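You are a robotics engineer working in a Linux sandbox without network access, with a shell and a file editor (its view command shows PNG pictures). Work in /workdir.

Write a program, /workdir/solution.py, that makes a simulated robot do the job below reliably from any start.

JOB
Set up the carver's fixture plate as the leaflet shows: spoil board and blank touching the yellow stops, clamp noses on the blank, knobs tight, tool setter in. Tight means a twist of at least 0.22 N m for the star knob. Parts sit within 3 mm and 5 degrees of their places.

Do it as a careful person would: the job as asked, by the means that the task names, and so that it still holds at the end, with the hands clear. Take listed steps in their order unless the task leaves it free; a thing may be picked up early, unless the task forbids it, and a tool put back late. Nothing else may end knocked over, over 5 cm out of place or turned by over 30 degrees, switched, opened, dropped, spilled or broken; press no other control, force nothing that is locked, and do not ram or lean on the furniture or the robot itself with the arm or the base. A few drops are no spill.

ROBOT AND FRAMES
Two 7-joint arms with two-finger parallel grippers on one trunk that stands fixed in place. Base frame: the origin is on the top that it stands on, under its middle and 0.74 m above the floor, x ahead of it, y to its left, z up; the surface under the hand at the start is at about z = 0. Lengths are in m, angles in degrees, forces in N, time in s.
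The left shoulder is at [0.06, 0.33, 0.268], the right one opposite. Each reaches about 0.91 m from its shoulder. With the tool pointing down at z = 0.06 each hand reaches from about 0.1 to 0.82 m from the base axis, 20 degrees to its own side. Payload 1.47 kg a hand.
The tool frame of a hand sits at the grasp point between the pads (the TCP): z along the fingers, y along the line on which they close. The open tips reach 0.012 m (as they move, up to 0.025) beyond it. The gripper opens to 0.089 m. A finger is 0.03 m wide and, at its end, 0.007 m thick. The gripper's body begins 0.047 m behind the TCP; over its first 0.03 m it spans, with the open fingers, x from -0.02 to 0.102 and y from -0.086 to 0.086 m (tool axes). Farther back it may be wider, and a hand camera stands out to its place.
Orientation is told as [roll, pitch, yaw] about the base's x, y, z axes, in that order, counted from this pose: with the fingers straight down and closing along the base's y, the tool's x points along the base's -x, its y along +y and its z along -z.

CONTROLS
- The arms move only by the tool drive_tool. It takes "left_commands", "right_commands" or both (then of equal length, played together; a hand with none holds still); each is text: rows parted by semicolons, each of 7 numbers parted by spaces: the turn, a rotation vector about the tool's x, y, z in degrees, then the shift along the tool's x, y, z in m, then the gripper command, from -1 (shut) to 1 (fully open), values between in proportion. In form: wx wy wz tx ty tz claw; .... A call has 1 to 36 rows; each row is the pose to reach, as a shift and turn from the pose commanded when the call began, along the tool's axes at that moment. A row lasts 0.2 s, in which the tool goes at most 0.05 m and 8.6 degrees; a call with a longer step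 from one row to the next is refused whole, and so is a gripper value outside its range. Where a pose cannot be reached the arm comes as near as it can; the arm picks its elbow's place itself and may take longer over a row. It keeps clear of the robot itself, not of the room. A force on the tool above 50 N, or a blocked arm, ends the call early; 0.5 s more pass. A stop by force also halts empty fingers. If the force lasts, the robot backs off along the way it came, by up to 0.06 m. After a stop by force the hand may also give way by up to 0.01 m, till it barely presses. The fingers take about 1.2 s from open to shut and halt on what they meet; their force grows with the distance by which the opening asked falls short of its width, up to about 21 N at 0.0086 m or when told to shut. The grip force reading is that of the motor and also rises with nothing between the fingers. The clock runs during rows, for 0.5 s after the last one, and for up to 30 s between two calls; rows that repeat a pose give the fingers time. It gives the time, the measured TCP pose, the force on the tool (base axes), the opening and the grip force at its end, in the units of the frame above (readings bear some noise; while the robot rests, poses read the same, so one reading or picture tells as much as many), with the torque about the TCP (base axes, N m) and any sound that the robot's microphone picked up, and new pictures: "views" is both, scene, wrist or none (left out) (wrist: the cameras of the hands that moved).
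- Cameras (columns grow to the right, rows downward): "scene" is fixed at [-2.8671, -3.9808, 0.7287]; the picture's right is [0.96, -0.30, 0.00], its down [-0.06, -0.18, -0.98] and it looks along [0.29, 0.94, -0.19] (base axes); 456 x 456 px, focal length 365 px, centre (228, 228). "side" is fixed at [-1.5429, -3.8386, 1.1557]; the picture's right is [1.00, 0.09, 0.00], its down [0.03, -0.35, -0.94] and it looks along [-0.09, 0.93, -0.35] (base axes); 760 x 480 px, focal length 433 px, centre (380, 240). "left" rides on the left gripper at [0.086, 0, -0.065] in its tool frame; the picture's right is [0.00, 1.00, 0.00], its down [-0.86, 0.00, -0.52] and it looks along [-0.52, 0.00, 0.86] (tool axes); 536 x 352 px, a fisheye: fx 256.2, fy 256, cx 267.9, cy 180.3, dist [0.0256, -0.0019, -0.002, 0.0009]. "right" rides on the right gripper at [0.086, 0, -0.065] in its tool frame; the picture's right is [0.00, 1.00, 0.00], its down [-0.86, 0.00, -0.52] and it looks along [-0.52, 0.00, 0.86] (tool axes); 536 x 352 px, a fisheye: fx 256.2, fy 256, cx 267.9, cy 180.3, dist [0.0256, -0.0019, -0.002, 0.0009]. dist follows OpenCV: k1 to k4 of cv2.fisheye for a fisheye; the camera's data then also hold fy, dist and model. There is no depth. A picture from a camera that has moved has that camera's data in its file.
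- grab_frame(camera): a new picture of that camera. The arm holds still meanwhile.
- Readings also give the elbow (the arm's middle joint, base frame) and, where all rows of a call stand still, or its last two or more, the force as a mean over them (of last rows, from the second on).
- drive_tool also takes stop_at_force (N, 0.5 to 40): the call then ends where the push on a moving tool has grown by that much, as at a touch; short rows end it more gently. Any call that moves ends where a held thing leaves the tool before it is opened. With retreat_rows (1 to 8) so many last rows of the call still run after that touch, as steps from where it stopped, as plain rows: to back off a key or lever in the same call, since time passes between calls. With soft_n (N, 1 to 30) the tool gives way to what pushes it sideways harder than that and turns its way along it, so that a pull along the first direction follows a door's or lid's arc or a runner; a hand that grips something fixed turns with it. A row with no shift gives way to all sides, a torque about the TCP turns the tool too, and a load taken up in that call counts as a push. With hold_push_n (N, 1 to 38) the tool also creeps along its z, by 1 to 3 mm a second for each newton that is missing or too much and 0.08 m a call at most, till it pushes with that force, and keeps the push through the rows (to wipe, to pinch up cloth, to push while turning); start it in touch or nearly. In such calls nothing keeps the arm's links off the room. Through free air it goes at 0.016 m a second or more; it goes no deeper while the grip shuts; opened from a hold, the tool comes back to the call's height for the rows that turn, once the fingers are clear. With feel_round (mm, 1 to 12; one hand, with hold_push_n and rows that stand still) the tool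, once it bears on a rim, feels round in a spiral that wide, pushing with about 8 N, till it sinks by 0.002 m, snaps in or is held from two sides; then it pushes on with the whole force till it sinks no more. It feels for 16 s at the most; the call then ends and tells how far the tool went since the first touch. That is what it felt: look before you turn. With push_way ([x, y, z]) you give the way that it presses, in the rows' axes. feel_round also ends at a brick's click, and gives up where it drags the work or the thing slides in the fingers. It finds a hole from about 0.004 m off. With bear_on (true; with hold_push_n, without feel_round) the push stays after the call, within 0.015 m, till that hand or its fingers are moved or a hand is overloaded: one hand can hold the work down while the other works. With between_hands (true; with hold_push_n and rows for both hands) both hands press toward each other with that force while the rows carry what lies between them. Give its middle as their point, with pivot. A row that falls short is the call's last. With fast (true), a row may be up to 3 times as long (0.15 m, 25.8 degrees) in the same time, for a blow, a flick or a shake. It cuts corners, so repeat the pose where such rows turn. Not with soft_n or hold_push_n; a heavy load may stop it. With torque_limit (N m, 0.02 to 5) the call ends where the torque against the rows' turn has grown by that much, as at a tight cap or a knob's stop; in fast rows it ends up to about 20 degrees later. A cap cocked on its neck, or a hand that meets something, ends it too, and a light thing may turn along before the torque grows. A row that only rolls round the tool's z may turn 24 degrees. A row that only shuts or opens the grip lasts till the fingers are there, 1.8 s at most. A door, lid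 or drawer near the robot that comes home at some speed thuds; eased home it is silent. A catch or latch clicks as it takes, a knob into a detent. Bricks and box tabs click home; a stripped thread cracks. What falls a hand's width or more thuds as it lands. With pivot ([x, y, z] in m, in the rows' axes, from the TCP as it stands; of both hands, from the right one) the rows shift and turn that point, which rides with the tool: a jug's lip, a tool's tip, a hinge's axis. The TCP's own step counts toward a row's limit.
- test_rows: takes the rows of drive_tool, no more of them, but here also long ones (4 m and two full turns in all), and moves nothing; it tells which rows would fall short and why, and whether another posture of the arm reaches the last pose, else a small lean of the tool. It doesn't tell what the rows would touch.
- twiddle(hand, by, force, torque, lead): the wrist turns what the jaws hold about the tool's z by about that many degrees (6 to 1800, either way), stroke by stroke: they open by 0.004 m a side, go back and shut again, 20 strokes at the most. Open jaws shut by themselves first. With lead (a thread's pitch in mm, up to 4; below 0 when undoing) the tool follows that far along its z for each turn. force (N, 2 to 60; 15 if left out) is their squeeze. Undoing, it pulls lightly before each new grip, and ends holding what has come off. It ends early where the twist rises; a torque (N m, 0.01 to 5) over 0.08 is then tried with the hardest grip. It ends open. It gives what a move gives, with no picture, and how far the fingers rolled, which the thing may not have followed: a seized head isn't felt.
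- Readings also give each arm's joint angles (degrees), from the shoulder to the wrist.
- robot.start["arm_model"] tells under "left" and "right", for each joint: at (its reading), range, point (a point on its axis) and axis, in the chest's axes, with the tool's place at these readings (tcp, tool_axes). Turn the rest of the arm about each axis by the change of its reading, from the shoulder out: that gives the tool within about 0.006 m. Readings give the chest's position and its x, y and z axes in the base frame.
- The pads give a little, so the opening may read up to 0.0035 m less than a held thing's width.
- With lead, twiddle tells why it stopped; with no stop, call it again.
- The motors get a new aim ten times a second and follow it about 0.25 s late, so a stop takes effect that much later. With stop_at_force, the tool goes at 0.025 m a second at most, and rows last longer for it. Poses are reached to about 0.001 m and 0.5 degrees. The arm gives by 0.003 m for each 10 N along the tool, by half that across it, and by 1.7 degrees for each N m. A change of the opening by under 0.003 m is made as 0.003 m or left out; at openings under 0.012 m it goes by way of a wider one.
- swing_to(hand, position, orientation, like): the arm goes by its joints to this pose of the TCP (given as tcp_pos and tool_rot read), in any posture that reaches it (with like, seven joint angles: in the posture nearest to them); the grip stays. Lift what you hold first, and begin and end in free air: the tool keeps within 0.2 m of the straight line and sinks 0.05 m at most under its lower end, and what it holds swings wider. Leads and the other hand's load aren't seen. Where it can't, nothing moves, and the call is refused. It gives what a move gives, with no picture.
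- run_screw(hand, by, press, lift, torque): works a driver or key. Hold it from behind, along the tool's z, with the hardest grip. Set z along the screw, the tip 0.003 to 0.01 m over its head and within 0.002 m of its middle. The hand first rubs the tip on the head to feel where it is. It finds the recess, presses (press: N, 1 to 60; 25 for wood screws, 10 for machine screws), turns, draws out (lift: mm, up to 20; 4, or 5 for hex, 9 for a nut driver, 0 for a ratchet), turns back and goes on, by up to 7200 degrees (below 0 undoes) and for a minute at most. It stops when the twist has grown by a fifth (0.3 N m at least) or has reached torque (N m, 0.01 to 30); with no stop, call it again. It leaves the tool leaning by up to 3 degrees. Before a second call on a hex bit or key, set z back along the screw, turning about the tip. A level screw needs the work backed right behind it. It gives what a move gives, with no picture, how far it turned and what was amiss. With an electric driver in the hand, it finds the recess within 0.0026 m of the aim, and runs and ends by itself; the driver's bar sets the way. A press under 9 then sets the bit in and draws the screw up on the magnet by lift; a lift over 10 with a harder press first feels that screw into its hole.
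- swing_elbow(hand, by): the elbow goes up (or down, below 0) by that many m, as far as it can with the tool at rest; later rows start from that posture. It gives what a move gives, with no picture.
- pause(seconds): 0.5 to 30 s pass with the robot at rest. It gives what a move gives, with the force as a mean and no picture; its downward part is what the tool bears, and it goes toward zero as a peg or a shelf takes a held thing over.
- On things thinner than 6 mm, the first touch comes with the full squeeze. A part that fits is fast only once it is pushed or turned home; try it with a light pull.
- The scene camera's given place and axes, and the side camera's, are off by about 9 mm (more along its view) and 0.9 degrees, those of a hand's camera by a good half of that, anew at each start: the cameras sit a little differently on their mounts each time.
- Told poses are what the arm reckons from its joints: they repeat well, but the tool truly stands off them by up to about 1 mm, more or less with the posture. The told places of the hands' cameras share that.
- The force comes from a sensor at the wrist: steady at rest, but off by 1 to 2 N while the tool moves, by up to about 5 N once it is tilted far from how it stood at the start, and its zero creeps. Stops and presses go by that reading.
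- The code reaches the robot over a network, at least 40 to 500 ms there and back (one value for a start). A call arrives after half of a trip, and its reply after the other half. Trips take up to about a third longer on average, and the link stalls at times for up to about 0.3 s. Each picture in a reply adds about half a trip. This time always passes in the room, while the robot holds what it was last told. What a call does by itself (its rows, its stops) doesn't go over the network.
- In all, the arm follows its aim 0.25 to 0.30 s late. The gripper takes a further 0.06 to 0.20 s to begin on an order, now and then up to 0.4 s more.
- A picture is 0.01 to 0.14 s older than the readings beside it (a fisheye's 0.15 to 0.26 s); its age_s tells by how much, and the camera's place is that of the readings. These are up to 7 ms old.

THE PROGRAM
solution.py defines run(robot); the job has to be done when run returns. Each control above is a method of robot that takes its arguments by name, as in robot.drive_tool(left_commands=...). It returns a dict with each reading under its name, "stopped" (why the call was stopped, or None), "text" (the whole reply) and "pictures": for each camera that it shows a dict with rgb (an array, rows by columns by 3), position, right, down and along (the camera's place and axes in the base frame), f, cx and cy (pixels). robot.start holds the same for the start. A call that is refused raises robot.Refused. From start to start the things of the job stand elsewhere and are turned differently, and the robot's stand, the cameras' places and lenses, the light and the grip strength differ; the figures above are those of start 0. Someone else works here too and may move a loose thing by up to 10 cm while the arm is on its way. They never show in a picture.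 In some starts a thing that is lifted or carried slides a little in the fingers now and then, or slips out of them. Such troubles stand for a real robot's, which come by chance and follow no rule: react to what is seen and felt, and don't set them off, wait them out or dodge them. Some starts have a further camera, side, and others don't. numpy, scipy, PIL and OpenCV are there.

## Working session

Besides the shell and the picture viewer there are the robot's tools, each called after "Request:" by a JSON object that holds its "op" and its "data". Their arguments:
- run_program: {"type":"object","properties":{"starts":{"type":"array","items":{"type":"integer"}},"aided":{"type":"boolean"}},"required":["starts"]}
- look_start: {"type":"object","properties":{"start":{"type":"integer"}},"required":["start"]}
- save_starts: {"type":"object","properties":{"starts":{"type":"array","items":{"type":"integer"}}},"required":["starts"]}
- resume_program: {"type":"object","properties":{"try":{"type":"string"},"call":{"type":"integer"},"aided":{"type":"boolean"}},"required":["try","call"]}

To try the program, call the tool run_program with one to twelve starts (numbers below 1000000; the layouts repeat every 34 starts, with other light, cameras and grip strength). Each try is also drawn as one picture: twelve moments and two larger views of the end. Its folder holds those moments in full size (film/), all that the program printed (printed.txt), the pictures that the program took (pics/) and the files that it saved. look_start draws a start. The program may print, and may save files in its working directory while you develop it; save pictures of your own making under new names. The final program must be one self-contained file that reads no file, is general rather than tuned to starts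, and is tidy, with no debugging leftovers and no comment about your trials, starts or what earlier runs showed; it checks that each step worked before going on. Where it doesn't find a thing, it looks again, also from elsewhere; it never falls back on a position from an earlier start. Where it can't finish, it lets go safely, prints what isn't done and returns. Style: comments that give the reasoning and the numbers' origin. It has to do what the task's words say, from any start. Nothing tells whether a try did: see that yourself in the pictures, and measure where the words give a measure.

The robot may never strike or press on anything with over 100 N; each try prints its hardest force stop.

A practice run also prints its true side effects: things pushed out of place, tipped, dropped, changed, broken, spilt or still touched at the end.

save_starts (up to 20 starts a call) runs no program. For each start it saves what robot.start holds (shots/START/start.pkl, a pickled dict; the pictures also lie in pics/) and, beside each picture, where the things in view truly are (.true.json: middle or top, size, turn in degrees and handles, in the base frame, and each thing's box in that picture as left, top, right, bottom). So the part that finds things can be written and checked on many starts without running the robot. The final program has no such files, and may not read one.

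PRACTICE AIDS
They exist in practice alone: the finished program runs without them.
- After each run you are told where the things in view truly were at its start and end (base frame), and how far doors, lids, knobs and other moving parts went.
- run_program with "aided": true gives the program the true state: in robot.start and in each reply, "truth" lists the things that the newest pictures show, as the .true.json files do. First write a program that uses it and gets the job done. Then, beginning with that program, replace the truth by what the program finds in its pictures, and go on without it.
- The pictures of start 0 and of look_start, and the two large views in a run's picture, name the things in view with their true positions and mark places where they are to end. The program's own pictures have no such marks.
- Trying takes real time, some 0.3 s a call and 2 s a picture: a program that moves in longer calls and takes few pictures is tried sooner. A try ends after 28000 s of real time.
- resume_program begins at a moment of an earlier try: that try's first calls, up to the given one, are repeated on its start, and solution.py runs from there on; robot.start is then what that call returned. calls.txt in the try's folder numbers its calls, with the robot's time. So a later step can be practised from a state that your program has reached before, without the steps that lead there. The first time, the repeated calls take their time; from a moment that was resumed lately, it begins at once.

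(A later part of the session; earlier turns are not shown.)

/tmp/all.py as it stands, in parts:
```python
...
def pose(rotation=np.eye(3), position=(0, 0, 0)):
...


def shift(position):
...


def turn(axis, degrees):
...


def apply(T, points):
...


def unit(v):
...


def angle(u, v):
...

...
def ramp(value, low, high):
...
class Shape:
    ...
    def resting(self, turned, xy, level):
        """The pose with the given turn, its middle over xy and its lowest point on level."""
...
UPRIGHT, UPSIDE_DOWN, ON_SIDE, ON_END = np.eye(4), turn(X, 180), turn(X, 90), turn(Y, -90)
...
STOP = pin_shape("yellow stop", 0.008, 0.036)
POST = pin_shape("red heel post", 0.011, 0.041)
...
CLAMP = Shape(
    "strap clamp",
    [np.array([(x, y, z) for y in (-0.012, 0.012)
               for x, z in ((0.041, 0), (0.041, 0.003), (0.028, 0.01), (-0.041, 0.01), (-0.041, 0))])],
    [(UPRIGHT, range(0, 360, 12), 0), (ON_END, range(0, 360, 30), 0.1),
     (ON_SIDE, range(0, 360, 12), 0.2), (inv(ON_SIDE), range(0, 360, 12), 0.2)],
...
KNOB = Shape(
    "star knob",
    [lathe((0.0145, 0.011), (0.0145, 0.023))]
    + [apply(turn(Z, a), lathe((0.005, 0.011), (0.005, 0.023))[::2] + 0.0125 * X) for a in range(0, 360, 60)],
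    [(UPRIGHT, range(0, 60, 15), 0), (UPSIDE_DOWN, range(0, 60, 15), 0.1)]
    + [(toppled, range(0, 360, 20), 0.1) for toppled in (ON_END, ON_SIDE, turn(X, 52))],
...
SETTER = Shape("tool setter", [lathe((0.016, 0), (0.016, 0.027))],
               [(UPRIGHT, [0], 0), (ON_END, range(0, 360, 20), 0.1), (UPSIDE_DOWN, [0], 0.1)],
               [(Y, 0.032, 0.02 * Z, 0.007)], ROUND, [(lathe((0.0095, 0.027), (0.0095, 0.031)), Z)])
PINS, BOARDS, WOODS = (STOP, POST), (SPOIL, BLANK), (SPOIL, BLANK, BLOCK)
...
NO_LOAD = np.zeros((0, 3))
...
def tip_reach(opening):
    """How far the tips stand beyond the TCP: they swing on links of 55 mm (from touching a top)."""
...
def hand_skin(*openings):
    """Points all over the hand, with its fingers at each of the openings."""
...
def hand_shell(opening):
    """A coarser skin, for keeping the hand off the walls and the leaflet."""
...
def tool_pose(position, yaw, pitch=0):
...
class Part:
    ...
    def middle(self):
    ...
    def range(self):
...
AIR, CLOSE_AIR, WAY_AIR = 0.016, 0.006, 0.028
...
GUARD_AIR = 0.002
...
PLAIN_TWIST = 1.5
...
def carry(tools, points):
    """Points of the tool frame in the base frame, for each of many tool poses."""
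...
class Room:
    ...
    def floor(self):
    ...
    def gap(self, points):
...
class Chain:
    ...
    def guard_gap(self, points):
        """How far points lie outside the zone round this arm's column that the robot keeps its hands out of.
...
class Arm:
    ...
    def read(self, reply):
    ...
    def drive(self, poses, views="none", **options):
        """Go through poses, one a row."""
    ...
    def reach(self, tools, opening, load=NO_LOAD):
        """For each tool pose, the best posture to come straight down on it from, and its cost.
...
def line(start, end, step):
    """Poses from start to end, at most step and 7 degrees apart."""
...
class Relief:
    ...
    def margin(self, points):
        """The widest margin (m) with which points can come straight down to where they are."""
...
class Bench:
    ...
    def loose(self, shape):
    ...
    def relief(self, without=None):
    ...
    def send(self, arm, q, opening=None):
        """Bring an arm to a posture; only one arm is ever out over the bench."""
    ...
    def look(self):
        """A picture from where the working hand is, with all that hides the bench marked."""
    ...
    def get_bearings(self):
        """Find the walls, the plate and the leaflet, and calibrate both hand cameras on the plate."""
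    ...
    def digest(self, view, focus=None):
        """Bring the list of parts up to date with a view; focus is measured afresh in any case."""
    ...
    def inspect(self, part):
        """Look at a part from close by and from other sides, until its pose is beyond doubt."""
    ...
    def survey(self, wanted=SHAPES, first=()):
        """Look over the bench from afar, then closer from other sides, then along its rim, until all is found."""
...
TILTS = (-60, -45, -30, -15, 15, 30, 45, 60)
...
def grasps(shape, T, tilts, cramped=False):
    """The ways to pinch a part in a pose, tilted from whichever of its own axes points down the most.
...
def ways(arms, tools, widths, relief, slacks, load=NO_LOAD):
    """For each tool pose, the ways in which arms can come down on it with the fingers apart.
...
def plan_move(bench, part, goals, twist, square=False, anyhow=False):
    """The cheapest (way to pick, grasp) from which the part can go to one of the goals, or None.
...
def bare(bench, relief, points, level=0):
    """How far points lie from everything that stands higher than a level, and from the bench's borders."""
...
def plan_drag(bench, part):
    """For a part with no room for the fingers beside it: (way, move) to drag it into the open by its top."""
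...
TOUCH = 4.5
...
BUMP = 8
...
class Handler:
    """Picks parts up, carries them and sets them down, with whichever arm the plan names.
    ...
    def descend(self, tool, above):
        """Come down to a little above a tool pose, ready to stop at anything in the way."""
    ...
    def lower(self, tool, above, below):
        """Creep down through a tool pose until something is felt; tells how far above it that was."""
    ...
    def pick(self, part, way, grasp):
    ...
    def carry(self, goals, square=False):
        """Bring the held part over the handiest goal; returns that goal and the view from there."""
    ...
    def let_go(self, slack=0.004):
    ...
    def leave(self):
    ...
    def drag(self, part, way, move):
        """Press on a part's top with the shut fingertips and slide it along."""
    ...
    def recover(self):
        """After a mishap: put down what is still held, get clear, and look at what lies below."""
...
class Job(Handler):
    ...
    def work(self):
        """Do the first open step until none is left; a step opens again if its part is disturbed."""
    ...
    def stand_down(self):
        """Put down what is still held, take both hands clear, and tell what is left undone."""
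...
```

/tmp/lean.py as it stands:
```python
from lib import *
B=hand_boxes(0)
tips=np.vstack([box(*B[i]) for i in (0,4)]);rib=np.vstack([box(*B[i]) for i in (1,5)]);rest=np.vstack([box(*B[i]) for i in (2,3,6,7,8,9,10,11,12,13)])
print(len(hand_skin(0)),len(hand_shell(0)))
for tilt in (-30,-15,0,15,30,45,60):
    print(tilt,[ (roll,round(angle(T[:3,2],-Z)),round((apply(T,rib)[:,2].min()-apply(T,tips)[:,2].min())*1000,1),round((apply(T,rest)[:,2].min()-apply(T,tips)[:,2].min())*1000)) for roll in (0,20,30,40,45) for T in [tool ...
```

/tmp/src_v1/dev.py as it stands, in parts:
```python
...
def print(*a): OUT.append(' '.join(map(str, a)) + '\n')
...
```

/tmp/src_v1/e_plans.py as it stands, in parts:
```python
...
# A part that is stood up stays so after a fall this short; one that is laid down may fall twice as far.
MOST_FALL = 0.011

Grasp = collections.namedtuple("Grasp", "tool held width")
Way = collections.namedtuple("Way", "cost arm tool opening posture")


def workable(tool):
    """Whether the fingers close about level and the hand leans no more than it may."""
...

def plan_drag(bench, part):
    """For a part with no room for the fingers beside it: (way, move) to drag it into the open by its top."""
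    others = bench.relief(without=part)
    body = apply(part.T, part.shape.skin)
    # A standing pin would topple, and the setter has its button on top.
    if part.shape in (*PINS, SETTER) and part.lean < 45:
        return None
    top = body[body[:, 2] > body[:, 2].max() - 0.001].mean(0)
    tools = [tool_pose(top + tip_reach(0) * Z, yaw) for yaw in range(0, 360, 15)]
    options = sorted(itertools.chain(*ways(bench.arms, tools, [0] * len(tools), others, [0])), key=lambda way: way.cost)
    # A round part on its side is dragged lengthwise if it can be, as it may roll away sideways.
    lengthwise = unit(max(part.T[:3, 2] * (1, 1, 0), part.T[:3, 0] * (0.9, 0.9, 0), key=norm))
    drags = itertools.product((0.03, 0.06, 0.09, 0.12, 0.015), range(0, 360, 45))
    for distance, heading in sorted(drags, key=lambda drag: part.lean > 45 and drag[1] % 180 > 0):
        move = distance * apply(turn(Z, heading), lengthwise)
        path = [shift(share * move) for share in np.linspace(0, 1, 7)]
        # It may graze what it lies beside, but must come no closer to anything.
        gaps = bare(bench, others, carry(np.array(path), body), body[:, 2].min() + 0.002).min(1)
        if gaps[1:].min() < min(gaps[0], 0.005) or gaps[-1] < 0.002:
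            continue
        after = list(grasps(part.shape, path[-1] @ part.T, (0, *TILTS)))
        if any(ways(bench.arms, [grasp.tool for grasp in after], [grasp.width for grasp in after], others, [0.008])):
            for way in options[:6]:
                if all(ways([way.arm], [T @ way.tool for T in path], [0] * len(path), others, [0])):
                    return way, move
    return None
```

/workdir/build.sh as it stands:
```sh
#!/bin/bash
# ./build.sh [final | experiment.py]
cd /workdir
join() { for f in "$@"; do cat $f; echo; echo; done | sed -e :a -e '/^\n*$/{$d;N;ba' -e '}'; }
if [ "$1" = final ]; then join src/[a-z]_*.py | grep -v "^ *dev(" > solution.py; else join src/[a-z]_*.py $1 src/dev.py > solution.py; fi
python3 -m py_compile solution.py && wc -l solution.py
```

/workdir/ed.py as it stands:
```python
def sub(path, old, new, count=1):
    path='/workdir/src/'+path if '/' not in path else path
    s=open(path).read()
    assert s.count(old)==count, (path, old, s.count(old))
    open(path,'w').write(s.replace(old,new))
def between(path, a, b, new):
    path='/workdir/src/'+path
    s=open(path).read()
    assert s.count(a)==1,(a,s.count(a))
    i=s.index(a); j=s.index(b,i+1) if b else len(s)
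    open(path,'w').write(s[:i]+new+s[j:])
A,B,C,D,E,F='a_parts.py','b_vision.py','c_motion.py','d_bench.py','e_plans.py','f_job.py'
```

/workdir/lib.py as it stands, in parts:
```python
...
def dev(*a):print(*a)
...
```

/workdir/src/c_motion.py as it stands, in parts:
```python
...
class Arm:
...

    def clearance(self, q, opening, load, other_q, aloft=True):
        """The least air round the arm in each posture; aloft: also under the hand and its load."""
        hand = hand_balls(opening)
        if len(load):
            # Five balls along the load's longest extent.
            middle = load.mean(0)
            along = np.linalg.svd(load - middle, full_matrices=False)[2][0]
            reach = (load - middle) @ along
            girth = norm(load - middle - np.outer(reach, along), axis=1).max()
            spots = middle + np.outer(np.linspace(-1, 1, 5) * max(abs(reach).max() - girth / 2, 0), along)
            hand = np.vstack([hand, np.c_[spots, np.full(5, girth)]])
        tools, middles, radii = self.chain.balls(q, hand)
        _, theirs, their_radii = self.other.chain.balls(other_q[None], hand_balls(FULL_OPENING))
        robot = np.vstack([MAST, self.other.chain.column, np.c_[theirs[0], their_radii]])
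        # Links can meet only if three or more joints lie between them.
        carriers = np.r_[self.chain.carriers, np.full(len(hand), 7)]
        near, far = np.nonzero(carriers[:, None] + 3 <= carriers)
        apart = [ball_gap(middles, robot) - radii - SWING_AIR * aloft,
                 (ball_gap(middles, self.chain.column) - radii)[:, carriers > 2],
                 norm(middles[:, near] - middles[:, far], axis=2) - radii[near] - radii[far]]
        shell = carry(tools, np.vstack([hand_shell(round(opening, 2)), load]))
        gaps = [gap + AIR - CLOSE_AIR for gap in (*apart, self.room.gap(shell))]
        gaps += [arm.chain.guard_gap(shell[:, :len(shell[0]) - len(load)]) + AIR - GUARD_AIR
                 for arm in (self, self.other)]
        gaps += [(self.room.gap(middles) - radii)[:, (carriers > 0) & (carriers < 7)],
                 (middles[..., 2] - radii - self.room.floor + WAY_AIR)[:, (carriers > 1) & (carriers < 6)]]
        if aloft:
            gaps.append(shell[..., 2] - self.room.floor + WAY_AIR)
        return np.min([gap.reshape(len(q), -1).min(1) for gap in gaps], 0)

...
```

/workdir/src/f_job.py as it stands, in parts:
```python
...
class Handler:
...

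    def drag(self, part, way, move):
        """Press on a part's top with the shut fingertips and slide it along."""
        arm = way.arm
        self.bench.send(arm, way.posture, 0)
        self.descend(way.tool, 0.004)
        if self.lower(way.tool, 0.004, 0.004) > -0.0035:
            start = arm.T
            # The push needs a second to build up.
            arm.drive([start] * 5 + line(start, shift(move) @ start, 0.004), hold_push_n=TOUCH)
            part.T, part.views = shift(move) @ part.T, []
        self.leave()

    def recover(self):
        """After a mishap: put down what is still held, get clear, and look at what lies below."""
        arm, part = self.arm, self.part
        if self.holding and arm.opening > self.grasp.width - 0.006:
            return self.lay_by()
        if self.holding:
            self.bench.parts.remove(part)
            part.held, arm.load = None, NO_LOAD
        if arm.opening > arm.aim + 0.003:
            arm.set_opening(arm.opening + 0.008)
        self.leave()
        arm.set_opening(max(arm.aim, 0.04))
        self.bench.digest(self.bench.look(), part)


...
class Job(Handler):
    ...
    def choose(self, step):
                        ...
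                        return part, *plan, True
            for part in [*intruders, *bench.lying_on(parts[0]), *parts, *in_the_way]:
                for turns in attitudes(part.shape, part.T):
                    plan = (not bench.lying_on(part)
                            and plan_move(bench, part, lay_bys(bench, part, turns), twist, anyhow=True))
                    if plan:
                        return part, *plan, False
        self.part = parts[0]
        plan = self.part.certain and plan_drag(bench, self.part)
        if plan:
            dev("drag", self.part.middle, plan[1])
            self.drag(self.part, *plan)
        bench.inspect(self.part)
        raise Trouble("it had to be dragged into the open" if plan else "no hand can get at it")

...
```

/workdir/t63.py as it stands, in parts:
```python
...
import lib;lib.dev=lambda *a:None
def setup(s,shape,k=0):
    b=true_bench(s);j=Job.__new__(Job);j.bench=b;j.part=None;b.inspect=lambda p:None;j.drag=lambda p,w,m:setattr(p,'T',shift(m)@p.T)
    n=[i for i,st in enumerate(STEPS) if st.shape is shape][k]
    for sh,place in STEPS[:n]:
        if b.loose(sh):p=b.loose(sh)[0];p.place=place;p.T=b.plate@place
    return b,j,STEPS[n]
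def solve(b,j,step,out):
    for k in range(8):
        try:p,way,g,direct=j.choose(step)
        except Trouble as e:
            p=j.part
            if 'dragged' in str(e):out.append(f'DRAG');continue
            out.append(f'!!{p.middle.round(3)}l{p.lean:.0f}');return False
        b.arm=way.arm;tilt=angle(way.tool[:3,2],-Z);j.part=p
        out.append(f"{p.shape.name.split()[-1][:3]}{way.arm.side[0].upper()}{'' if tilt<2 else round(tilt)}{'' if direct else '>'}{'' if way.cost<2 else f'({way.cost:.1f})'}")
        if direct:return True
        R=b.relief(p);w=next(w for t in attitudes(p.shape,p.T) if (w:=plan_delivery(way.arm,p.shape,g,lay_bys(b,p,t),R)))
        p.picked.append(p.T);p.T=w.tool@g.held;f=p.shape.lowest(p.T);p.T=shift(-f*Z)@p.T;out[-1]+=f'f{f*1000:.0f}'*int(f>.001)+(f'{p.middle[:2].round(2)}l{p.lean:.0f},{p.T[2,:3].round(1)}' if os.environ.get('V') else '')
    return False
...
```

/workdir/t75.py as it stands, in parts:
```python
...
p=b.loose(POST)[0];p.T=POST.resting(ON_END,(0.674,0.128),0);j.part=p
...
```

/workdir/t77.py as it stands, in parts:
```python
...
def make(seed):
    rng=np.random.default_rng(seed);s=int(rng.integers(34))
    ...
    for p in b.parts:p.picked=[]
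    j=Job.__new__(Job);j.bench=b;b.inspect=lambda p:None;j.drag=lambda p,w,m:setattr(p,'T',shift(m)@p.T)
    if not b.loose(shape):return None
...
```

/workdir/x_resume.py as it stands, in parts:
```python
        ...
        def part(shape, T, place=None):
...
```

```bash
cd /workdir && export OMP_NUM_THREADS=1 && cp /tmp/lean.py t79.py && python3 t79.py
```

```text
5849 371
-30 [(0, 30, np.float64(9.6), 28), (20, 36, np.float64(7.3), 21), (30, 41, np.float64(5.9), 14), (40, 48, np.float64(4.5), 6), (45, 52, np.float64(3.8), 1)]
-15 [(0, 15, np.float64(8.6), 39), (20, 25, np.float64(6.0), 31), (30, 33, np.float64(4.5), 25), (40, 42, np.float64(3.0), 16), (45, 47, np.float64(2.2), 11)]
0 [(0, 0, np.float64(7.0), 40), (20, 20, np.float64(4.4), 31), (30, 30, np.float64(2.8), 26), (40, 40, np.float64(1.2), 17), (45, 45, np.float64(0.4), 11)]
15 [(0, 15, np.float64(8.6), 39), (20, 25, np.float64(6.0), 31), (30, 33, np.float64(4.5), 25), (40, 42, np.float64(3.0), 16), (45, 47, np.float64(2.2), 11)]
30 [(0, 30, np.float64(9.6), 35), (20, 36, np.float64(7.3), 28), (30, 41, np.float64(5.9), 23), (40, 48, np.float64(4.5), 15), (45, 52, np.float64(3.8), 10)]
45 [(0, 45, np.float64(9.9), 29), (20, 48, np.float64(8.0), 23), (30, 52, np.float64(6.9), 19), (40, 57, np.float64(5.8), 12), (45, 60, np.float64(5.2), 7)]
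60 [(0, 60, np.float64(9.6), 16), (20, 62, np.float64(8.2), 11), (30, 64, np.float64(7.5), 6), (40, 67, np.float64(6.7), 0), (45, 69, np.float64(6.2), -4)]
```

```bash
cd /workdir && export OMP_NUM_THREADS=1 && python3 - <<'EOF'
from ed import *
sub(C,'''    def clearance(self, q, opening, load, other_q, aloft=True):
''','''    def hand_air(self, tools, opening, load=NO_LOAD, aloft=False):
        """That part of the clearance which depends on the tool's pose alone, not on the posture."""
        own = hand_shell(round(opening, 2))
        shell = carry(tools, np.vstack([own, load]))
        gaps = [self.room.gap(shell) + AIR - CLOSE_AIR]
        gaps += [arm.chain.guard_gap(shell[:, :len(own)]) + AIR - GUARD_AIR for arm in (self, self.other)]
        if aloft:
            gaps.append(shell[..., 2] - self.room.floor + WAY_AIR)
        return np.min([gap.min(1) for gap in gaps], 0)

    def clearance(self, q, opening, load, other_q, aloft=True):
''')
between(C,'''        shell = carry(tools, np.vstack([hand_shell(round(opening, 2)), load]))
''','''        return np.min([gap.reshape(len(q), -1)''','''        gaps = [gap + AIR - CLOSE_AIR for gap in apart]
        gaps += [self.hand_air(tools, opening, load, aloft),
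                 (self.room.gap(middles) - radii)[:, (carriers > 0) & (carriers < 7)],
                 (middles[..., 2] - radii - self.room.floor + WAY_AIR)[:, (carriers > 1) & (carriers < 6)]]
''')
between(E,'def plan_drag(bench, part):',None,'''def escapes(bench, part, others):
    """The moves that slide a part to where there is room to pinch it, the shorter ones first."""
    body = apply(part.T, part.shape.skin)
    # A round part on its side is slid lengthwise if it can be, as it may roll away sideways.
    lengthwise = unit(max(part.T[:3, 2] * (1, 1, 0), part.T[:3, 0] * (0.9, 0.9, 0), key=norm))
    slides = itertools.product((0.03, 0.06, 0.09, 0.12, 0.015), range(0, 360, 15))
    for distance, heading in sorted(slides, key=lambda slide: part.lean > 45 and slide[1] % 180 > 0):
        move = distance * apply(turn(Z, heading), lengthwise)
        path = along(np.eye(4), move)
        # It may graze what it lies beside, but must come no closer to anything.
        gaps = bare(bench, others, carry(path, body), body[:, 2].min() + 0.002).min(1)
        if gaps[1:].min() >= min(gaps[0], 0.005) and gaps[-1] >= 0.002:
            after = list(grasps(part.shape, path[-1] @ part.T, (0, *TILTS)))
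            if any(ways(bench.arms, [grasp.tool for grasp in after], [grasp.width for grasp in after], others, [0.008])):
                yield move


def along(T, move):
    return np.array([shift(share * move) @ T for share in np.linspace(0, 1, 7)])


def presses(body):
    """(tool pose, cost) for the shut fingertips to bear on the middle of a body's top."""
    top = body[body[:, 2] > body[:, 2].max() - 0.001].mean(0)
    return [(tool_pose(top + tip_reach(0) * Z, yaw), 0) for yaw in range(0, 360, 15)]


def pushes(body, ahead):
    """(tool pose, cost) for the shut fingertips to stand just behind a body, 2 mm over the floor.

    The narrower the leading edge and the further off the middle, the sooner the body slips past it.
    """
    axes = np.array([ahead, np.cross(Z, ahead), Z])
    low, high = np.sort(body @ axes.T, 0)[[0, -1]]
    for yaw, (tilt, roll) in itertools.product(range(0, 360, 30), LEANS):
        tool = pose(axes.T) @ tool_pose((0, 0, 0), yaw, tilt) @ turn(X, roll)
        hand = apply(tool, hand_skin(0)) @ axes.T
        over = hand[:, 2] - hand[:, 2].min() + 0.002
        front, tip = hand[over < high[2] - low[2] + 0.002, 0].max(), hand[over < 0.006]
        # Fingers that hang further over the body than this would wedge it down.
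        if front - tip[:, 0].max() < 0.4 * (high[2] - low[2]):
            edge = tip[tip[:, 0] > tip[:, 0].max() - 0.002, 1]
            for share in (0.5, 0.1, 0.9):
                spot = (low[0] - RUN_UP - front, low[1] + share * (high - low)[1] - edge.mean(),
                        low[2] + 0.002 - hand[:, 2].min())
                yield shift(spot @ axes) @ tool, 2 * abs(share - 0.5) + ramp(np.ptp(edge), 0.012, 0)


def plan_slide(bench, part):
    """For a part with no room for the fingers beside it: (way, move, whether by its top) to slide it into the open.

    It is dragged by its top if the hand can stand plumb over it, or else pushed from behind.
    """
    others, body = bench.relief(without=part), apply(part.T, part.shape.skin)
    moves = list(escapes(bench, part, others))
    # A standing pin would topple under the tips, and the setter has its button on top.
    for by_top in [False] if part.shape in (*PINS, SETTER) and part.lean < 45 else [True, False]:
        for move in moves:
            tools, costs = map(np.array, zip(*(presses(body) if by_top else pushes(body, unit(move)))))
            move = move + RUN_UP * unit(move) * (not by_top)
            free = np.min([bench.arm.hand_air(T @ tools, 0) for T in (np.eye(4), shift(move))], 0) > AIR
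            found = ways(bench.arms, tools[free], [0] * free.sum(), others, [0])
            options = [way._replace(cost=way.cost + cost) for cost, some in zip(costs[free], found) for way in some]
            for way in sorted(options, key=lambda way: way.cost)[:6]:
                if all(ways([way.arm], along(way.tool, move), [0] * 7, others, [0])):
                    return way, move, by_top
    return None
''')
sub(E,'''MOST_FALL = 0.011
''','''MOST_FALL = 0.011
# (tilt, roll) of a hand that pushes; rolled by 40 degrees, its body clears the bench only at the middle tilts.
LEANS = [(tilt, roll) for tilt in (0, *TILTS) for roll in (0, -20, 20, -40, 40)
         if abs(tilt - 15) <= (45 if abs(roll) < 40 else 30)]
# A push begins this far behind the part, whose place is known to about 2 mm.
RUN_UP = 0.004
''')
between(F,'    def drag(self, part, way, move):','    def recover(self):','''    def slide(self, part, way, move, by_top):
        """Slide a part along with the shut fingertips, pressing on its top or pushing it from behind."""
        arm = way.arm
        self.bench.send(arm, way.posture, 0)
        self.descend(way.tool, 0.004 * by_top)
        part.views = []
        if not by_top:
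            arm.move(shift(move) @ arm.T, 0.003, stop_at_force=BUMP)
            part.T = shift((arm.T - way.tool)[:3, 3] * (1, 1, 0) - RUN_UP * unit(move)) @ part.T
            # The tips may have got under its side.
            arm.move(shift(-0.01 * unit(move)) @ arm.T)
        elif self.lower(way.tool, 0.004, 0.004) > -0.0035:
            # The pressure needs a second to build up.
            arm.drive([arm.T] * 5 + line(arm.T, shift(move) @ arm.T, 0.004), hold_push_n=TOUCH)
            part.T = shift(move) @ part.T
        self.leave()

''')
sub(F,'''plan_drag(bench, self.part)
        if plan:
            dev("drag", self.part.middle, plan[1])
            self.drag(self.part, *plan)''','''plan_slide(bench, self.part)
        if plan:
            dev("slide", self.part.middle, plan[1], plan[2], plan[0].arm.side, plan[0].tool[:3, 2], np.degrees(plan[0].posture).round().tolist())
            self.slide(self.part, *plan)''')
sub(F,'it had to be dragged into the open','it had to be slid into the open')
EOF
grep -n "along" src/*.py | grep -v '#' | head -30
sed -i "s/j.drag=lambda p,w,m:setattr(p,'T',shift(m)@p.T)/j.slide=fake_slide/; s/'dragged' in str(e):out.append(f'DRAG')/'slid into' in str(e):out.append(LAST[0])/" t63.py t77.py
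python3 - <<'EOF'
s=open('/workdir/t63.py').read()
s=s.replace("def setup(","LAST=[0]\ndef fake_slide(p,w,m,top):\n    p.T=shift(m-RUN_UP*unit(m)*(not top))@p.T;LAST[0]=f\"{'DRAG' if top else 'PUSH'}{w.arm.side[0]}{angle(w.tool[:3,2],-Z):.0f}d{norm(m)*1000:.0f}h{angle(m,p.T[:3,2]):.0f}c{w.cost:.1f}\"\ndef setup(",1)
open('/workdir/t63.py','w').write(s)
EOF
(timeout 500 python3 t77.py 70 171 242 245 251 300 309 321 460 476 478 506 619 > /tmp/o1.txt 2>&1 &  timeout 500 python3 t77.py 643 667 689 695 772 782 830 862 866 922 943 986 > /tmp/o2.txt 2>&1; wait); cat /tmp/o1.txt /tmp/o2.txt; python3 t75.py | sed -n 3p
```

```text
src/b_vision.py:166:        """How far along each outward normal the shape's colour ends (px), and where it does.
src/b_vision.py:171:        along = uv[:, None] + normal[:, None] * steps[:, None]
src/b_vision.py:173:            values = np.dstack([sample(image, along) for image in self.colours()]) * (1, 1, 0.6)
src/b_vision.py:175:            values = sample(self.colours()[2], along) / -0.6 if shape is DARK else sample(self.mask(shape), along)
src/b_vision.py:536:    """How far from start the bench's colour reaches along a direction, over a strip across it."""
src/c_motion.py:286:            along = np.linalg.svd(load - middle, full_matrices=False)[2][0]
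src/c_motion.py:287:            reach = (load - middle) @ along
src/c_motion.py:288:            girth = norm(load - middle - np.outer(reach, along), axis=1).max()
src/c_motion.py:289:            spots = middle + np.outer(np.linspace(-1, 1, 5) * max(abs(reach).max() - girth / 2, 0), along)
src/d_bench.py:320:        """Look over the bench from afar, then closer from other sides, then along its rim, until all is found."""
src/e_plans.py:188:        path = along(np.eye(4), move)
src/e_plans.py:197:def along(T, move):
src/e_plans.py:244:                if all(ways([way.arm], along(way.tool, move), [0] * 7, others, [0])):
src/f_job.py:161:        """Slide a part along with the shut fingertips, pressing on its top or pushing it from behind."""
src/f_job.py:364:        Only the very last push is firm: a board that slides along a stop under load may jump off it.
src/f_job.py:397:        arm, along = way.arm, bench.plate[:3, :3] @ direction
src/f_job.py:400:        idle = arm.feel(0 * along)
src/f_job.py:403:            return gap + (way.tool - arm.T)[:3, 3] @ along
src/f_job.py:405:        arm.move(shift(short() * along) @ arm.T, CREEP, stop_at_force=TOUCH)
src/f_job.py:410:                met = (idle - arm.feel(0.3 * CREEP * along)) @ along > SNUG
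src/f_job.py:413:        arm.move(shift(-0.006 * along) @ arm.T)
ok  70 s21 red heel post l90 [0.072 0.229 0.011] ax87 tall 0.034 wall 0.271 PUSHl40d64h105c5.0 posR60> posR30> posR 19s
ok  171 s27 yellow stop l90 [0.143 0.241 0.008] ax-20 tall 0.054 wall 0.359 posR> PUSHl48d34h15c5.2 stoL30> stoR15 15s
ok  242 s25 yellow stop l90 [0.146 0.324 0.008] ax73 tall 0.018 wall 0.326 PUSHl40d94h15c4.7 stoL30> stoL 14s
ok  245 s33 strap clamp l0 [ 0.086 -0.017  0.005] ax-146 tall 0.034 wall 0.657 PUSHl40d34h90c3.9 claR60>(2.5) claR 22s
ok  251 s3 strap clamp l0 [ 0.059 -0.08   0.005] ax30 tall 0.046 wall 0.679 PUSHl62d34h90c5.4 claR30 15s
ok  300 s1 star knob l0 [ 0.117 -0.254  0.012] ax37 tall 0.027 wall 0.640 PUSHr40d34h90c4.1 knoR30> knoR 14s
ok  309 s20 red heel post l90 [0.688 0.121 0.011] ax-92 tall 0.059 wall 0.059 PUSHl25d34h150c3.9 posL15> posL30> posL 18s
ok  321 s12 star knob l0 [ 0.142 -0.303  0.011] ax52 tall 0.019 wall 0.553 PUSHr40d64h90c4.3 knoR30> knoR 12s
BAD 460 s7 yellow stop l90 [0.51  0.068 0.008] ax-112 tall 0.011 wall 0.238 !![0.51  0.068 0.008]l90 12s
ok  476 s26 yellow stop l90 [0.646 0.298 0.008] ax58 tall 0.017 wall 0.092 PUSHl40d64h105c6.5 stoL30> stoL 12s
ok  478 s7 strap clamp l0 [ 0.08  -0.244  0.005] ax-174 tall 0.021 wall 0.667 setL15> PUSHr40d34h90c4.2 claR45(3.5) 11s
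ok  506 s20 red heel post l90 [0.094 0.223 0.011] ax19 tall 0.045 wall 0.277 PUSHl40d64h0c3.8 posL30> posL 21s
ok  619 s11 yellow stop l90 [0.537 0.351 0.008] ax47 tall 0.024 wall 0.158 PUSHl40d34h105c4.1 stoL30> stoL 13s
BAD 643 s17 yellow stop l90 [0.546 0.103 0.008] ax-76 tall 0.025 wall 0.196 !![0.546 0.103 0.008]l90 14s
BAD 667 s18 yellow stop l90 [ 0.032 -0.07   0.008] ax161 tall 0.023 wall 0.620 !![ 0.032 -0.07   0.008]l90 45s
ok  689 s10 yellow stop l90 [0.095 0.027 0.008] ax178 tall 0.045 wall 0.473 posL> PUSHr40d34h150c5.0 stoR60>(2.3) stoR30> stoR 39s
BAD 695 s4 yellow stop l90 [0.627 0.036 0.008] ax36 tall 0.014 wall 0.116 !![0.627 0.036 0.008]l90 12s
ok  772 s3 yellow stop l90 [0.064 0.238 0.008] ax56 tall 0.024 wall 0.362 PUSHl36d34h90c5.2 stoL30> stoL30> stoL 17s
ok  782 s4 yellow stop l90 [0.66  0.053 0.008] ax-94 tall 0.032 wall 0.083 posL> PUSHl30d124h90c4.2 stoL15> stoL30> stoL 24s
ok  830 s6 red heel post l90 [0.557 0.379 0.011] ax-22 tall 0.019 wall 0.196 PUSHl25d94h45c5.3 posL15> posL60> posL 16s
ok  862 s29 star knob l0 [ 0.117 -0.262  0.012] ax-131 tall 0.021 wall 0.631 PUSHr40d34h90c4.1 knoR45>(2.6) knoR 12s
ok  866 s27 red heel post l90 [0.153 0.265 0.011] ax-178 tall 0.045 wall 0.335 PUSHl40d34h180c5.0 posL30> posL30> posL 22s
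ok  922 s31 strap clamp l0 [0.205 0.266 0.005] ax-85 tall 0.090 wall 0.534 DRAGr0d90h90c4.0 claL30> claL 8s
ok  943 s22 spoil board l0 [0.116 0.21  0.005] ax66 tall 0.065 wall 0.290 PUSHl40d34h90c4.7 boaR30(2.1) 14s
BAD 986 s18 yellow stop l90 [ 0.048 -0.046  0.008] ax45 tall 0.012 wall 0.596 !![ 0.048 -0.046  0.008]l90 55s
       [ 0.    ,  0.    ,  1.    ,  0.    ],
```

```bash
cd /workdir && export OMP_NUM_THREADS=1 && sed -i 's/path = along(np.eye(4), move)/path = swept(np.eye(4), move)/; s/def along(T, move)/def swept(T, move)/; s/along(way.tool, move)/swept(way.tool, move)/' src/e_plans.py && cat > t80.py <<'EOF'
from t77 import *
for seed in map(int,sys.argv[1:]):
    s,b,j,step,p=make(seed);t0=time.time()
    others, body = b.relief(without=p), apply(p.T, p.shape.skin)
    print(seed,p.middle,'leaflet',b.room.leaflet[:2,3],angle(b.room.leaflet[:3,0],X),'in leaflet',apply(inv(b.room.leaflet),p.middle))
    seen=set()
    for move in escapes(b,p,others):
        h=round(np.degrees(np.arctan2(move[1],move[0])))
        if h in seen:continue
        seen.add(h)
        tools, costs = map(np.array, zip(*pushes(body, unit(move))))
        move = move + RUN_UP * unit(move)
        f0=b.arm.hand_air(tools,0)>AIR;f1=b.arm.hand_air(shift(move)@tools,0)>AIR
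        w=sorted(itertools.chain(*ways(b.arms,tools[f0],[0]*f0.sum(),others,[0])),key=lambda w:w.cost)
        far=[next((i for i,x in enumerate(ways([way.arm], swept(way.tool, move), [0] * 7, others, [0])) if not x),7) for way in w[:25]]
        print('  h',h,'d',norm(move).round(3),f0.sum(),(f0&f1).sum(),len(w),far)
EOF
python3 t80.py 460 643 695 667 986; python3 t75.py | grep -E "True|False"
```

```text
460 [0.5098 0.068  0.008 ] leaflet [ 0.5165 -0.0443] 1.0000000065657009 in leaflet [-0.0086  0.1122  0.008 ]
  h -112 d 0.064 0 0 0 []
  h 128 d 0.034 0 0 0 []
  h 143 d 0.034 0 0 0 []
  h 158 d 0.034 0 0 0 []
  h 173 d 0.034 0 0 0 []
  h -172 d 0.034 0 0 0 []
  h -157 d 0.034 0 0 0 []
  h -142 d 0.034 0 0 0 []
  h -127 d 0.034 0 0 0 []
  h 113 d 0.064 0 0 0 []
643 [0.5462 0.1027 0.008 ] leaflet [ 0.5255 -0.132 ] 0.00011459665254114654 in leaflet [0.0207 0.2347 0.008 ]
  h 104 d 0.034 0 0 0 []
  h 44 d 0.034 43 33 0 []
  h 59 d 0.034 5 4 0 []
  h 74 d 0.034 0 0 0 []
  h 89 d 0.034 0 0 0 []
  h 119 d 0.034 0 0 0 []
  h 134 d 0.034 0 0 0 []
  h 29 d 0.064 73 49 4 [1, 1, 1, 1]
  h 14 d 0.094 117 63 9 [1, 1, 1, 1, 1, 1, 1, 1, 1]
695 [0.6268 0.0364 0.008 ] leaflet [ 0.5267 -0.1861] 1.0000000065653363 in leaflet [0.0962 0.2241 0.008 ]
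  h 36 d 0.064 0 0 0 []
  h 96 d 0.034 0 0 0 []
  h 51 d 0.064 0 0 0 []
  h 111 d 0.064 0 0 0 []
  h 126 d 0.064 0 0 0 []
  h 141 d 0.064 0 0 0 []
  h 156 d 0.094 1 1 0 []
  h 171 d 0.094 4 4 1 [1]
667 [ 0.0323 -0.0696  0.008 ] leaflet [ 0.4957 -0.0837] 0.00011459347208369784 in leaflet [-0.4634  0.0141  0.008 ]
  h -19 d 0.064 393 391 0 []
  h -49 d 0.034 393 393 0 []
  h -64 d 0.064 393 393 0 []
  h -34 d 0.064 393 392 0 []
  h -4 d 0.064 393 393 0 []
  h 11 d 0.094 393 393 8 [1, 1, 1, 1, 1, 1, 1, 1]
  h 26 d 0.094 389 389 17 [1, 1, 1, 1, 1, 3, 3, 4, 2, 1, 1, 3, 2, 1, 1, 1, 1]
  h -79 d 0.124 393 327 0 []
986 [ 0.0478 -0.0456  0.008 ] leaflet [ 0.4957 -0.0837] 0.00011459347208369784 in leaflet [-0.4479  0.0381  0.008 ]
  h 45 d 0.094 393 393 10 [1, 2, 1, 1, 2, 1, 1, 2, 1, 1]
  h -60 d 0.034 393 393 0 []
  h -45 d 0.034 393 393 0 []
  h -30 d 0.034 393 393 0 []
  h -15 d 0.034 393 393 0 []
  h -90 d 0.064 393 393 0 []
  h -75 d 0.064 393 393 0 []
  h 0 d 0.064 393 393 0 []
  h 15 d 0.064 393 393 0 []
  h 30 d 0.094 393 393 0 []
True ['PUSHl25d34h0c4.2', 'posL15>', 'posL30>', 'posL'] 20.03217840194702
```

```bash
cd /workdir && export OMP_NUM_THREADS=1 && cat > t81.py <<'EOF'
from t77 import *
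for seed,hs in ((643,(29,14)),(695,(171,)),(667,(26,)),(986,(45,))):
    s,b,j,step,p=make(seed);t0=time.time()
    others, body = b.relief(without=p), apply(p.T, p.shape.skin)
    print(seed,p.middle,'plate',b.plate[:2,3],[(q.shape.name,q.middle[:2].round(3).tolist()) for q in b.parts if q is not p and norm(q.middle-p.middle)<.12])
    seen=set()
    for move in escapes(b,p,others):
        h=round(np.degrees(np.arctan2(move[1],move[0])))
        if h in seen or h not in hs:continue
        seen.add(h)
        tools, costs = map(np.array, zip(*pushes(body, unit(move))))
        f0=b.arm.hand_air(tools,0)>AIR
        w=sorted(itertools.chain(*ways(b.arms,tools[f0],[0]*f0.sum(),others,[0])),key=lambda w:w.cost)
        for way in w[:3]:
            P=swept(way.tool,move)
            print('  h',h,way.tool[:3,2].round(2),'margin',[float(others.margin(apply(T,hand_skin(0,0)))) for T in P],'air',(b.arm.hand_air(P,0)-AIR).round(3),'reach',way.arm.reach(P,0)[1].round(1))
EOF
python3 t81.py
```

```text
643 [0.5462 0.1027 0.008 ] plate [ 0.3326 -0.1   ] [('post block', [0.453, 0.173])]
  h 29 [ 0.05 -0.58 -0.81] margin [0.002, 0.008, 0.012, 0.012, 0.012, 0.012, 0.012] air [ 0.001 -0.001 -0.003 -0.005  0.     0.005  0.01 ] reach [1.4 inf inf inf 1.4 1.2 0.9]
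  h 29 [ 0.16 -0.39 -0.91] margin [0.001, 0.008, 0.012, 0.012, 0.012, 0.012, 0.012] air [ 0.002 -0.002 -0.006 -0.004  0.     0.005  0.01 ] reach [0.8 inf inf inf 0.9 0.8 inf]
  h 29 [ 0.16 -0.39 -0.91] margin [0.001, 0.008, 0.012, 0.012, 0.012, 0.012, 0.012] air [ 0.002 -0.002 -0.006 -0.004  0.     0.005  0.01 ] reach [1.  inf inf inf 1.  0.8 0.5]
  h 14 [ 0.2  -0.55 -0.81] margin [0.003, 0.012, 0.012, 0.012, 0.012, 0.012, 0.012] air [ 0.002 -0.007 -0.005 -0.001  0.002  0.006  0.009] reach [0.9 inf inf inf inf inf inf]
  h 14 [ 0.2  -0.55 -0.81] margin [0.003, 0.012, 0.012, 0.012, 0.012, 0.012, 0.012] air [ 0.002 -0.007 -0.005 -0.001  0.002  0.006  0.009] reach [1.1 inf inf inf 1.  0.8 0.7]
  h 14 [ 0.28  0.32 -0.91] margin [0.001, 0.012, 0.012, 0.012, 0.012, 0.012, 0.012] air [ 0.005 -0.007 -0.012 -0.022 -0.035 -0.048 -0.06 ] reach [0.7 inf inf inf inf inf inf]
695 [0.6268 0.0364 0.008 ] plate [ 0.3326 -0.1   ] [('red heel post', [0.655, 0.131])]
  h 171 [ 0.15 -0.56 -0.81] margin [0.002, 0.0, 0.0, 0.003, 0.012, 0.012, 0.012] air [0.001 0.003 0.005 0.007 0.009 0.011 0.013] reach [1.  0.9 0.8 0.8 0.7 0.6 0.5]
667 [ 0.0323 -0.0696  0.008 ] plate [ 0.28 -0.05] []
  h 26 [-0.21  0.14 -0.97] margin [0.012, 0.012, 0.012, 0.012, 0.012, 0.012, 0.012] air [0.08  0.084 0.09  0.097 0.105 0.114 0.124] reach [0.8 inf inf inf inf inf inf]
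  h 26 [-0.42 -0.01 -0.91] margin [0.012, 0.012, 0.012, 0.012, 0.012, 0.012, 0.012] air [0.077 0.078 0.08  0.084 0.089 0.095 0.102] reach [0.9 inf inf inf inf inf inf]
  h 26 [-0.37  0.2  -0.91] margin [0.012, 0.012, 0.012, 0.012, 0.012, 0.012, 0.012] air [0.074 0.08  0.086 0.094 0.103 0.113 0.123] reach [ 1. inf inf inf inf inf inf]
986 [ 0.0478 -0.0456  0.008 ] plate [ 0.28 -0.05] []
  h 45 [-0.6   0.31 -0.74] margin [0.012, 0.012, 0.012, 0.012, 0.012, 0.008, 0.008] air [0.08  0.094 0.108 0.122 0.135 0.148 0.162] reach [0.9 inf inf inf inf inf inf]
  h 45 [-0.62  0.16 -0.77] margin [0.012, 0.012, 0.012, 0.012, 0.012, 0.012, 0.008] air [0.049 0.06  0.072 0.085 0.098 0.111 0.124] reach [1.  1.3 inf inf inf inf inf]
  h 45 [-0.73  0.18 -0.66] margin [0.012, 0.012, 0.012, 0.012, 0.012, 0.012, 0.012] air [0.08  0.09  0.1   0.111 0.123 0.135 0.148] reach [0.9 inf inf inf inf inf inf]
```

```bash
cd /workdir && cat > x_strand.py <<'EOF'
DICE = np.random.default_rng()
def push_to(job, part, target):
    b = job.bench; others, body = b.relief(without=part), apply(part.T, part.shape.skin)
    for share in (1, .9, .8, .7):
        move = (target - part.middle) * (1, 1, 0) * share
        tools, costs = map(np.array, zip(*pushes(body, unit(move))))
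        move = move + RUN_UP * unit(move)
        free = np.min([b.arm.hand_air(T @ tools, 0) for T in (np.eye(4), shift(move))], 0) > AIR
        found = ways(b.arms, tools[free], [0] * free.sum(), others, [0])
        options = [way._replace(cost=way.cost + cost) for cost, some in zip(costs[free], found) for way in some]
        for way in sorted(options, key=lambda way: way.cost)[:15]:
            if all(ways([way.arm], swept(way.tool, move), [0] * 7, others, [0])):
                job.slide(part, way, move, False); b.inspect(part)
                print('TEST stranded', part.shape.name, 'aim', target[:2].round(3), 'at', part.middle.round(3), 'lean', round(part.lean), part in b.parts); return
    print('TEST cannot push')
def strand(job, shape):
    b = job.bench
    for _ in range(40):
        part = b.loose(shape)[DICE.integers(len(b.loose(shape)))]
        r = {STOP: .012, POST: .014, CLAMP: .016, KNOB: .017, SETTER: .016}[shape]
        kind = DICE.choice(3, p=(.5, .15, .35))
        if kind < 2:
            out = apply(turn(Z, DICE.uniform(-70, 70)), X)
            centre = b.arms[DICE.integers(2)].chain.shoulder * (1, 1, 0) if kind == 0 else 0 * X
            target = centre + out * ((.066, .058)[kind] + r + DICE.uniform(.003, .015))
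        else:
            side = DICE.choice((-1, 1)); out = b.room.leaflet[:3, 1] * side
            target = apply(b.room.leaflet, [DICE.uniform(.02, .1), side * (.21 + r + DICE.uniform(.005, .015)), 0])
        rest = ON_END if shape in PINS else UPRIGHT
        head = np.degrees(np.arctan2(out[1], out[0]))
        goals = [shape.resting(turn(Z, head + yaw) @ rest, target + .075 * out, 0) for yaw in ((90, 270, 75, 105, 255, 285) if shape in (*PINS, CLAMP) else range(0, 360, 30))]
        if bare(b, b.relief(without=part), np.array([target + .075 * out, target + .04 * out, target + .1 * out]) + .01 * Z).min() < .035: continue
        if not plan_move(b, part, goals, PLAIN_TWIST): continue
        for _ in range(2):
            plan = plan_move(b, part, goals, PLAIN_TWIST)
            if not plan: return
            way, grasp = plan
            b.send(way.arm, way.posture, way.opening); b.digest(b.look(), part)
        job.pick(part, way, grasp)
        tool = job.carry(goals)[0] @ inv(part.held)
        job.descend(tool, .006); job.lower(tool, .006, .006); job.let_go(.006); job.leave(); b.inspect(part)
        return push_to(job, part, target + part.middle[2] * Z)
_slide = Handler.slide
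def slide(self, part, way, move, by_top):
    before = part.middle
    _slide(self, part, way, move, by_top)
    print('TEST slide', part.shape.name, before.round(3), 'by', move[:2].round(3), 'top' * by_top, 'lean', round(angle(way.tool[:3, 2], -Z)), '->', part.middle.round(3))
Handler.slide = slide
def run(robot):
    job = Job(robot); b = job.bench
    b.get_bearings(); b.survey()
    for shape in (STOP, POST, (CLAMP, KNOB, KNOB, SETTER)[DICE.integers(4)]):
        try: strand(job, shape)
        except Trouble as e:
            print('TEST trouble', e); job.recover()
    b.get_bearings = lambda: None
    try: job.work()
    except Trouble as trouble: print(f"Giving up: {trouble}.")
    job.stand_down()
EOF
./build.sh x_strand.py
```

```text
2515 solution.py
```

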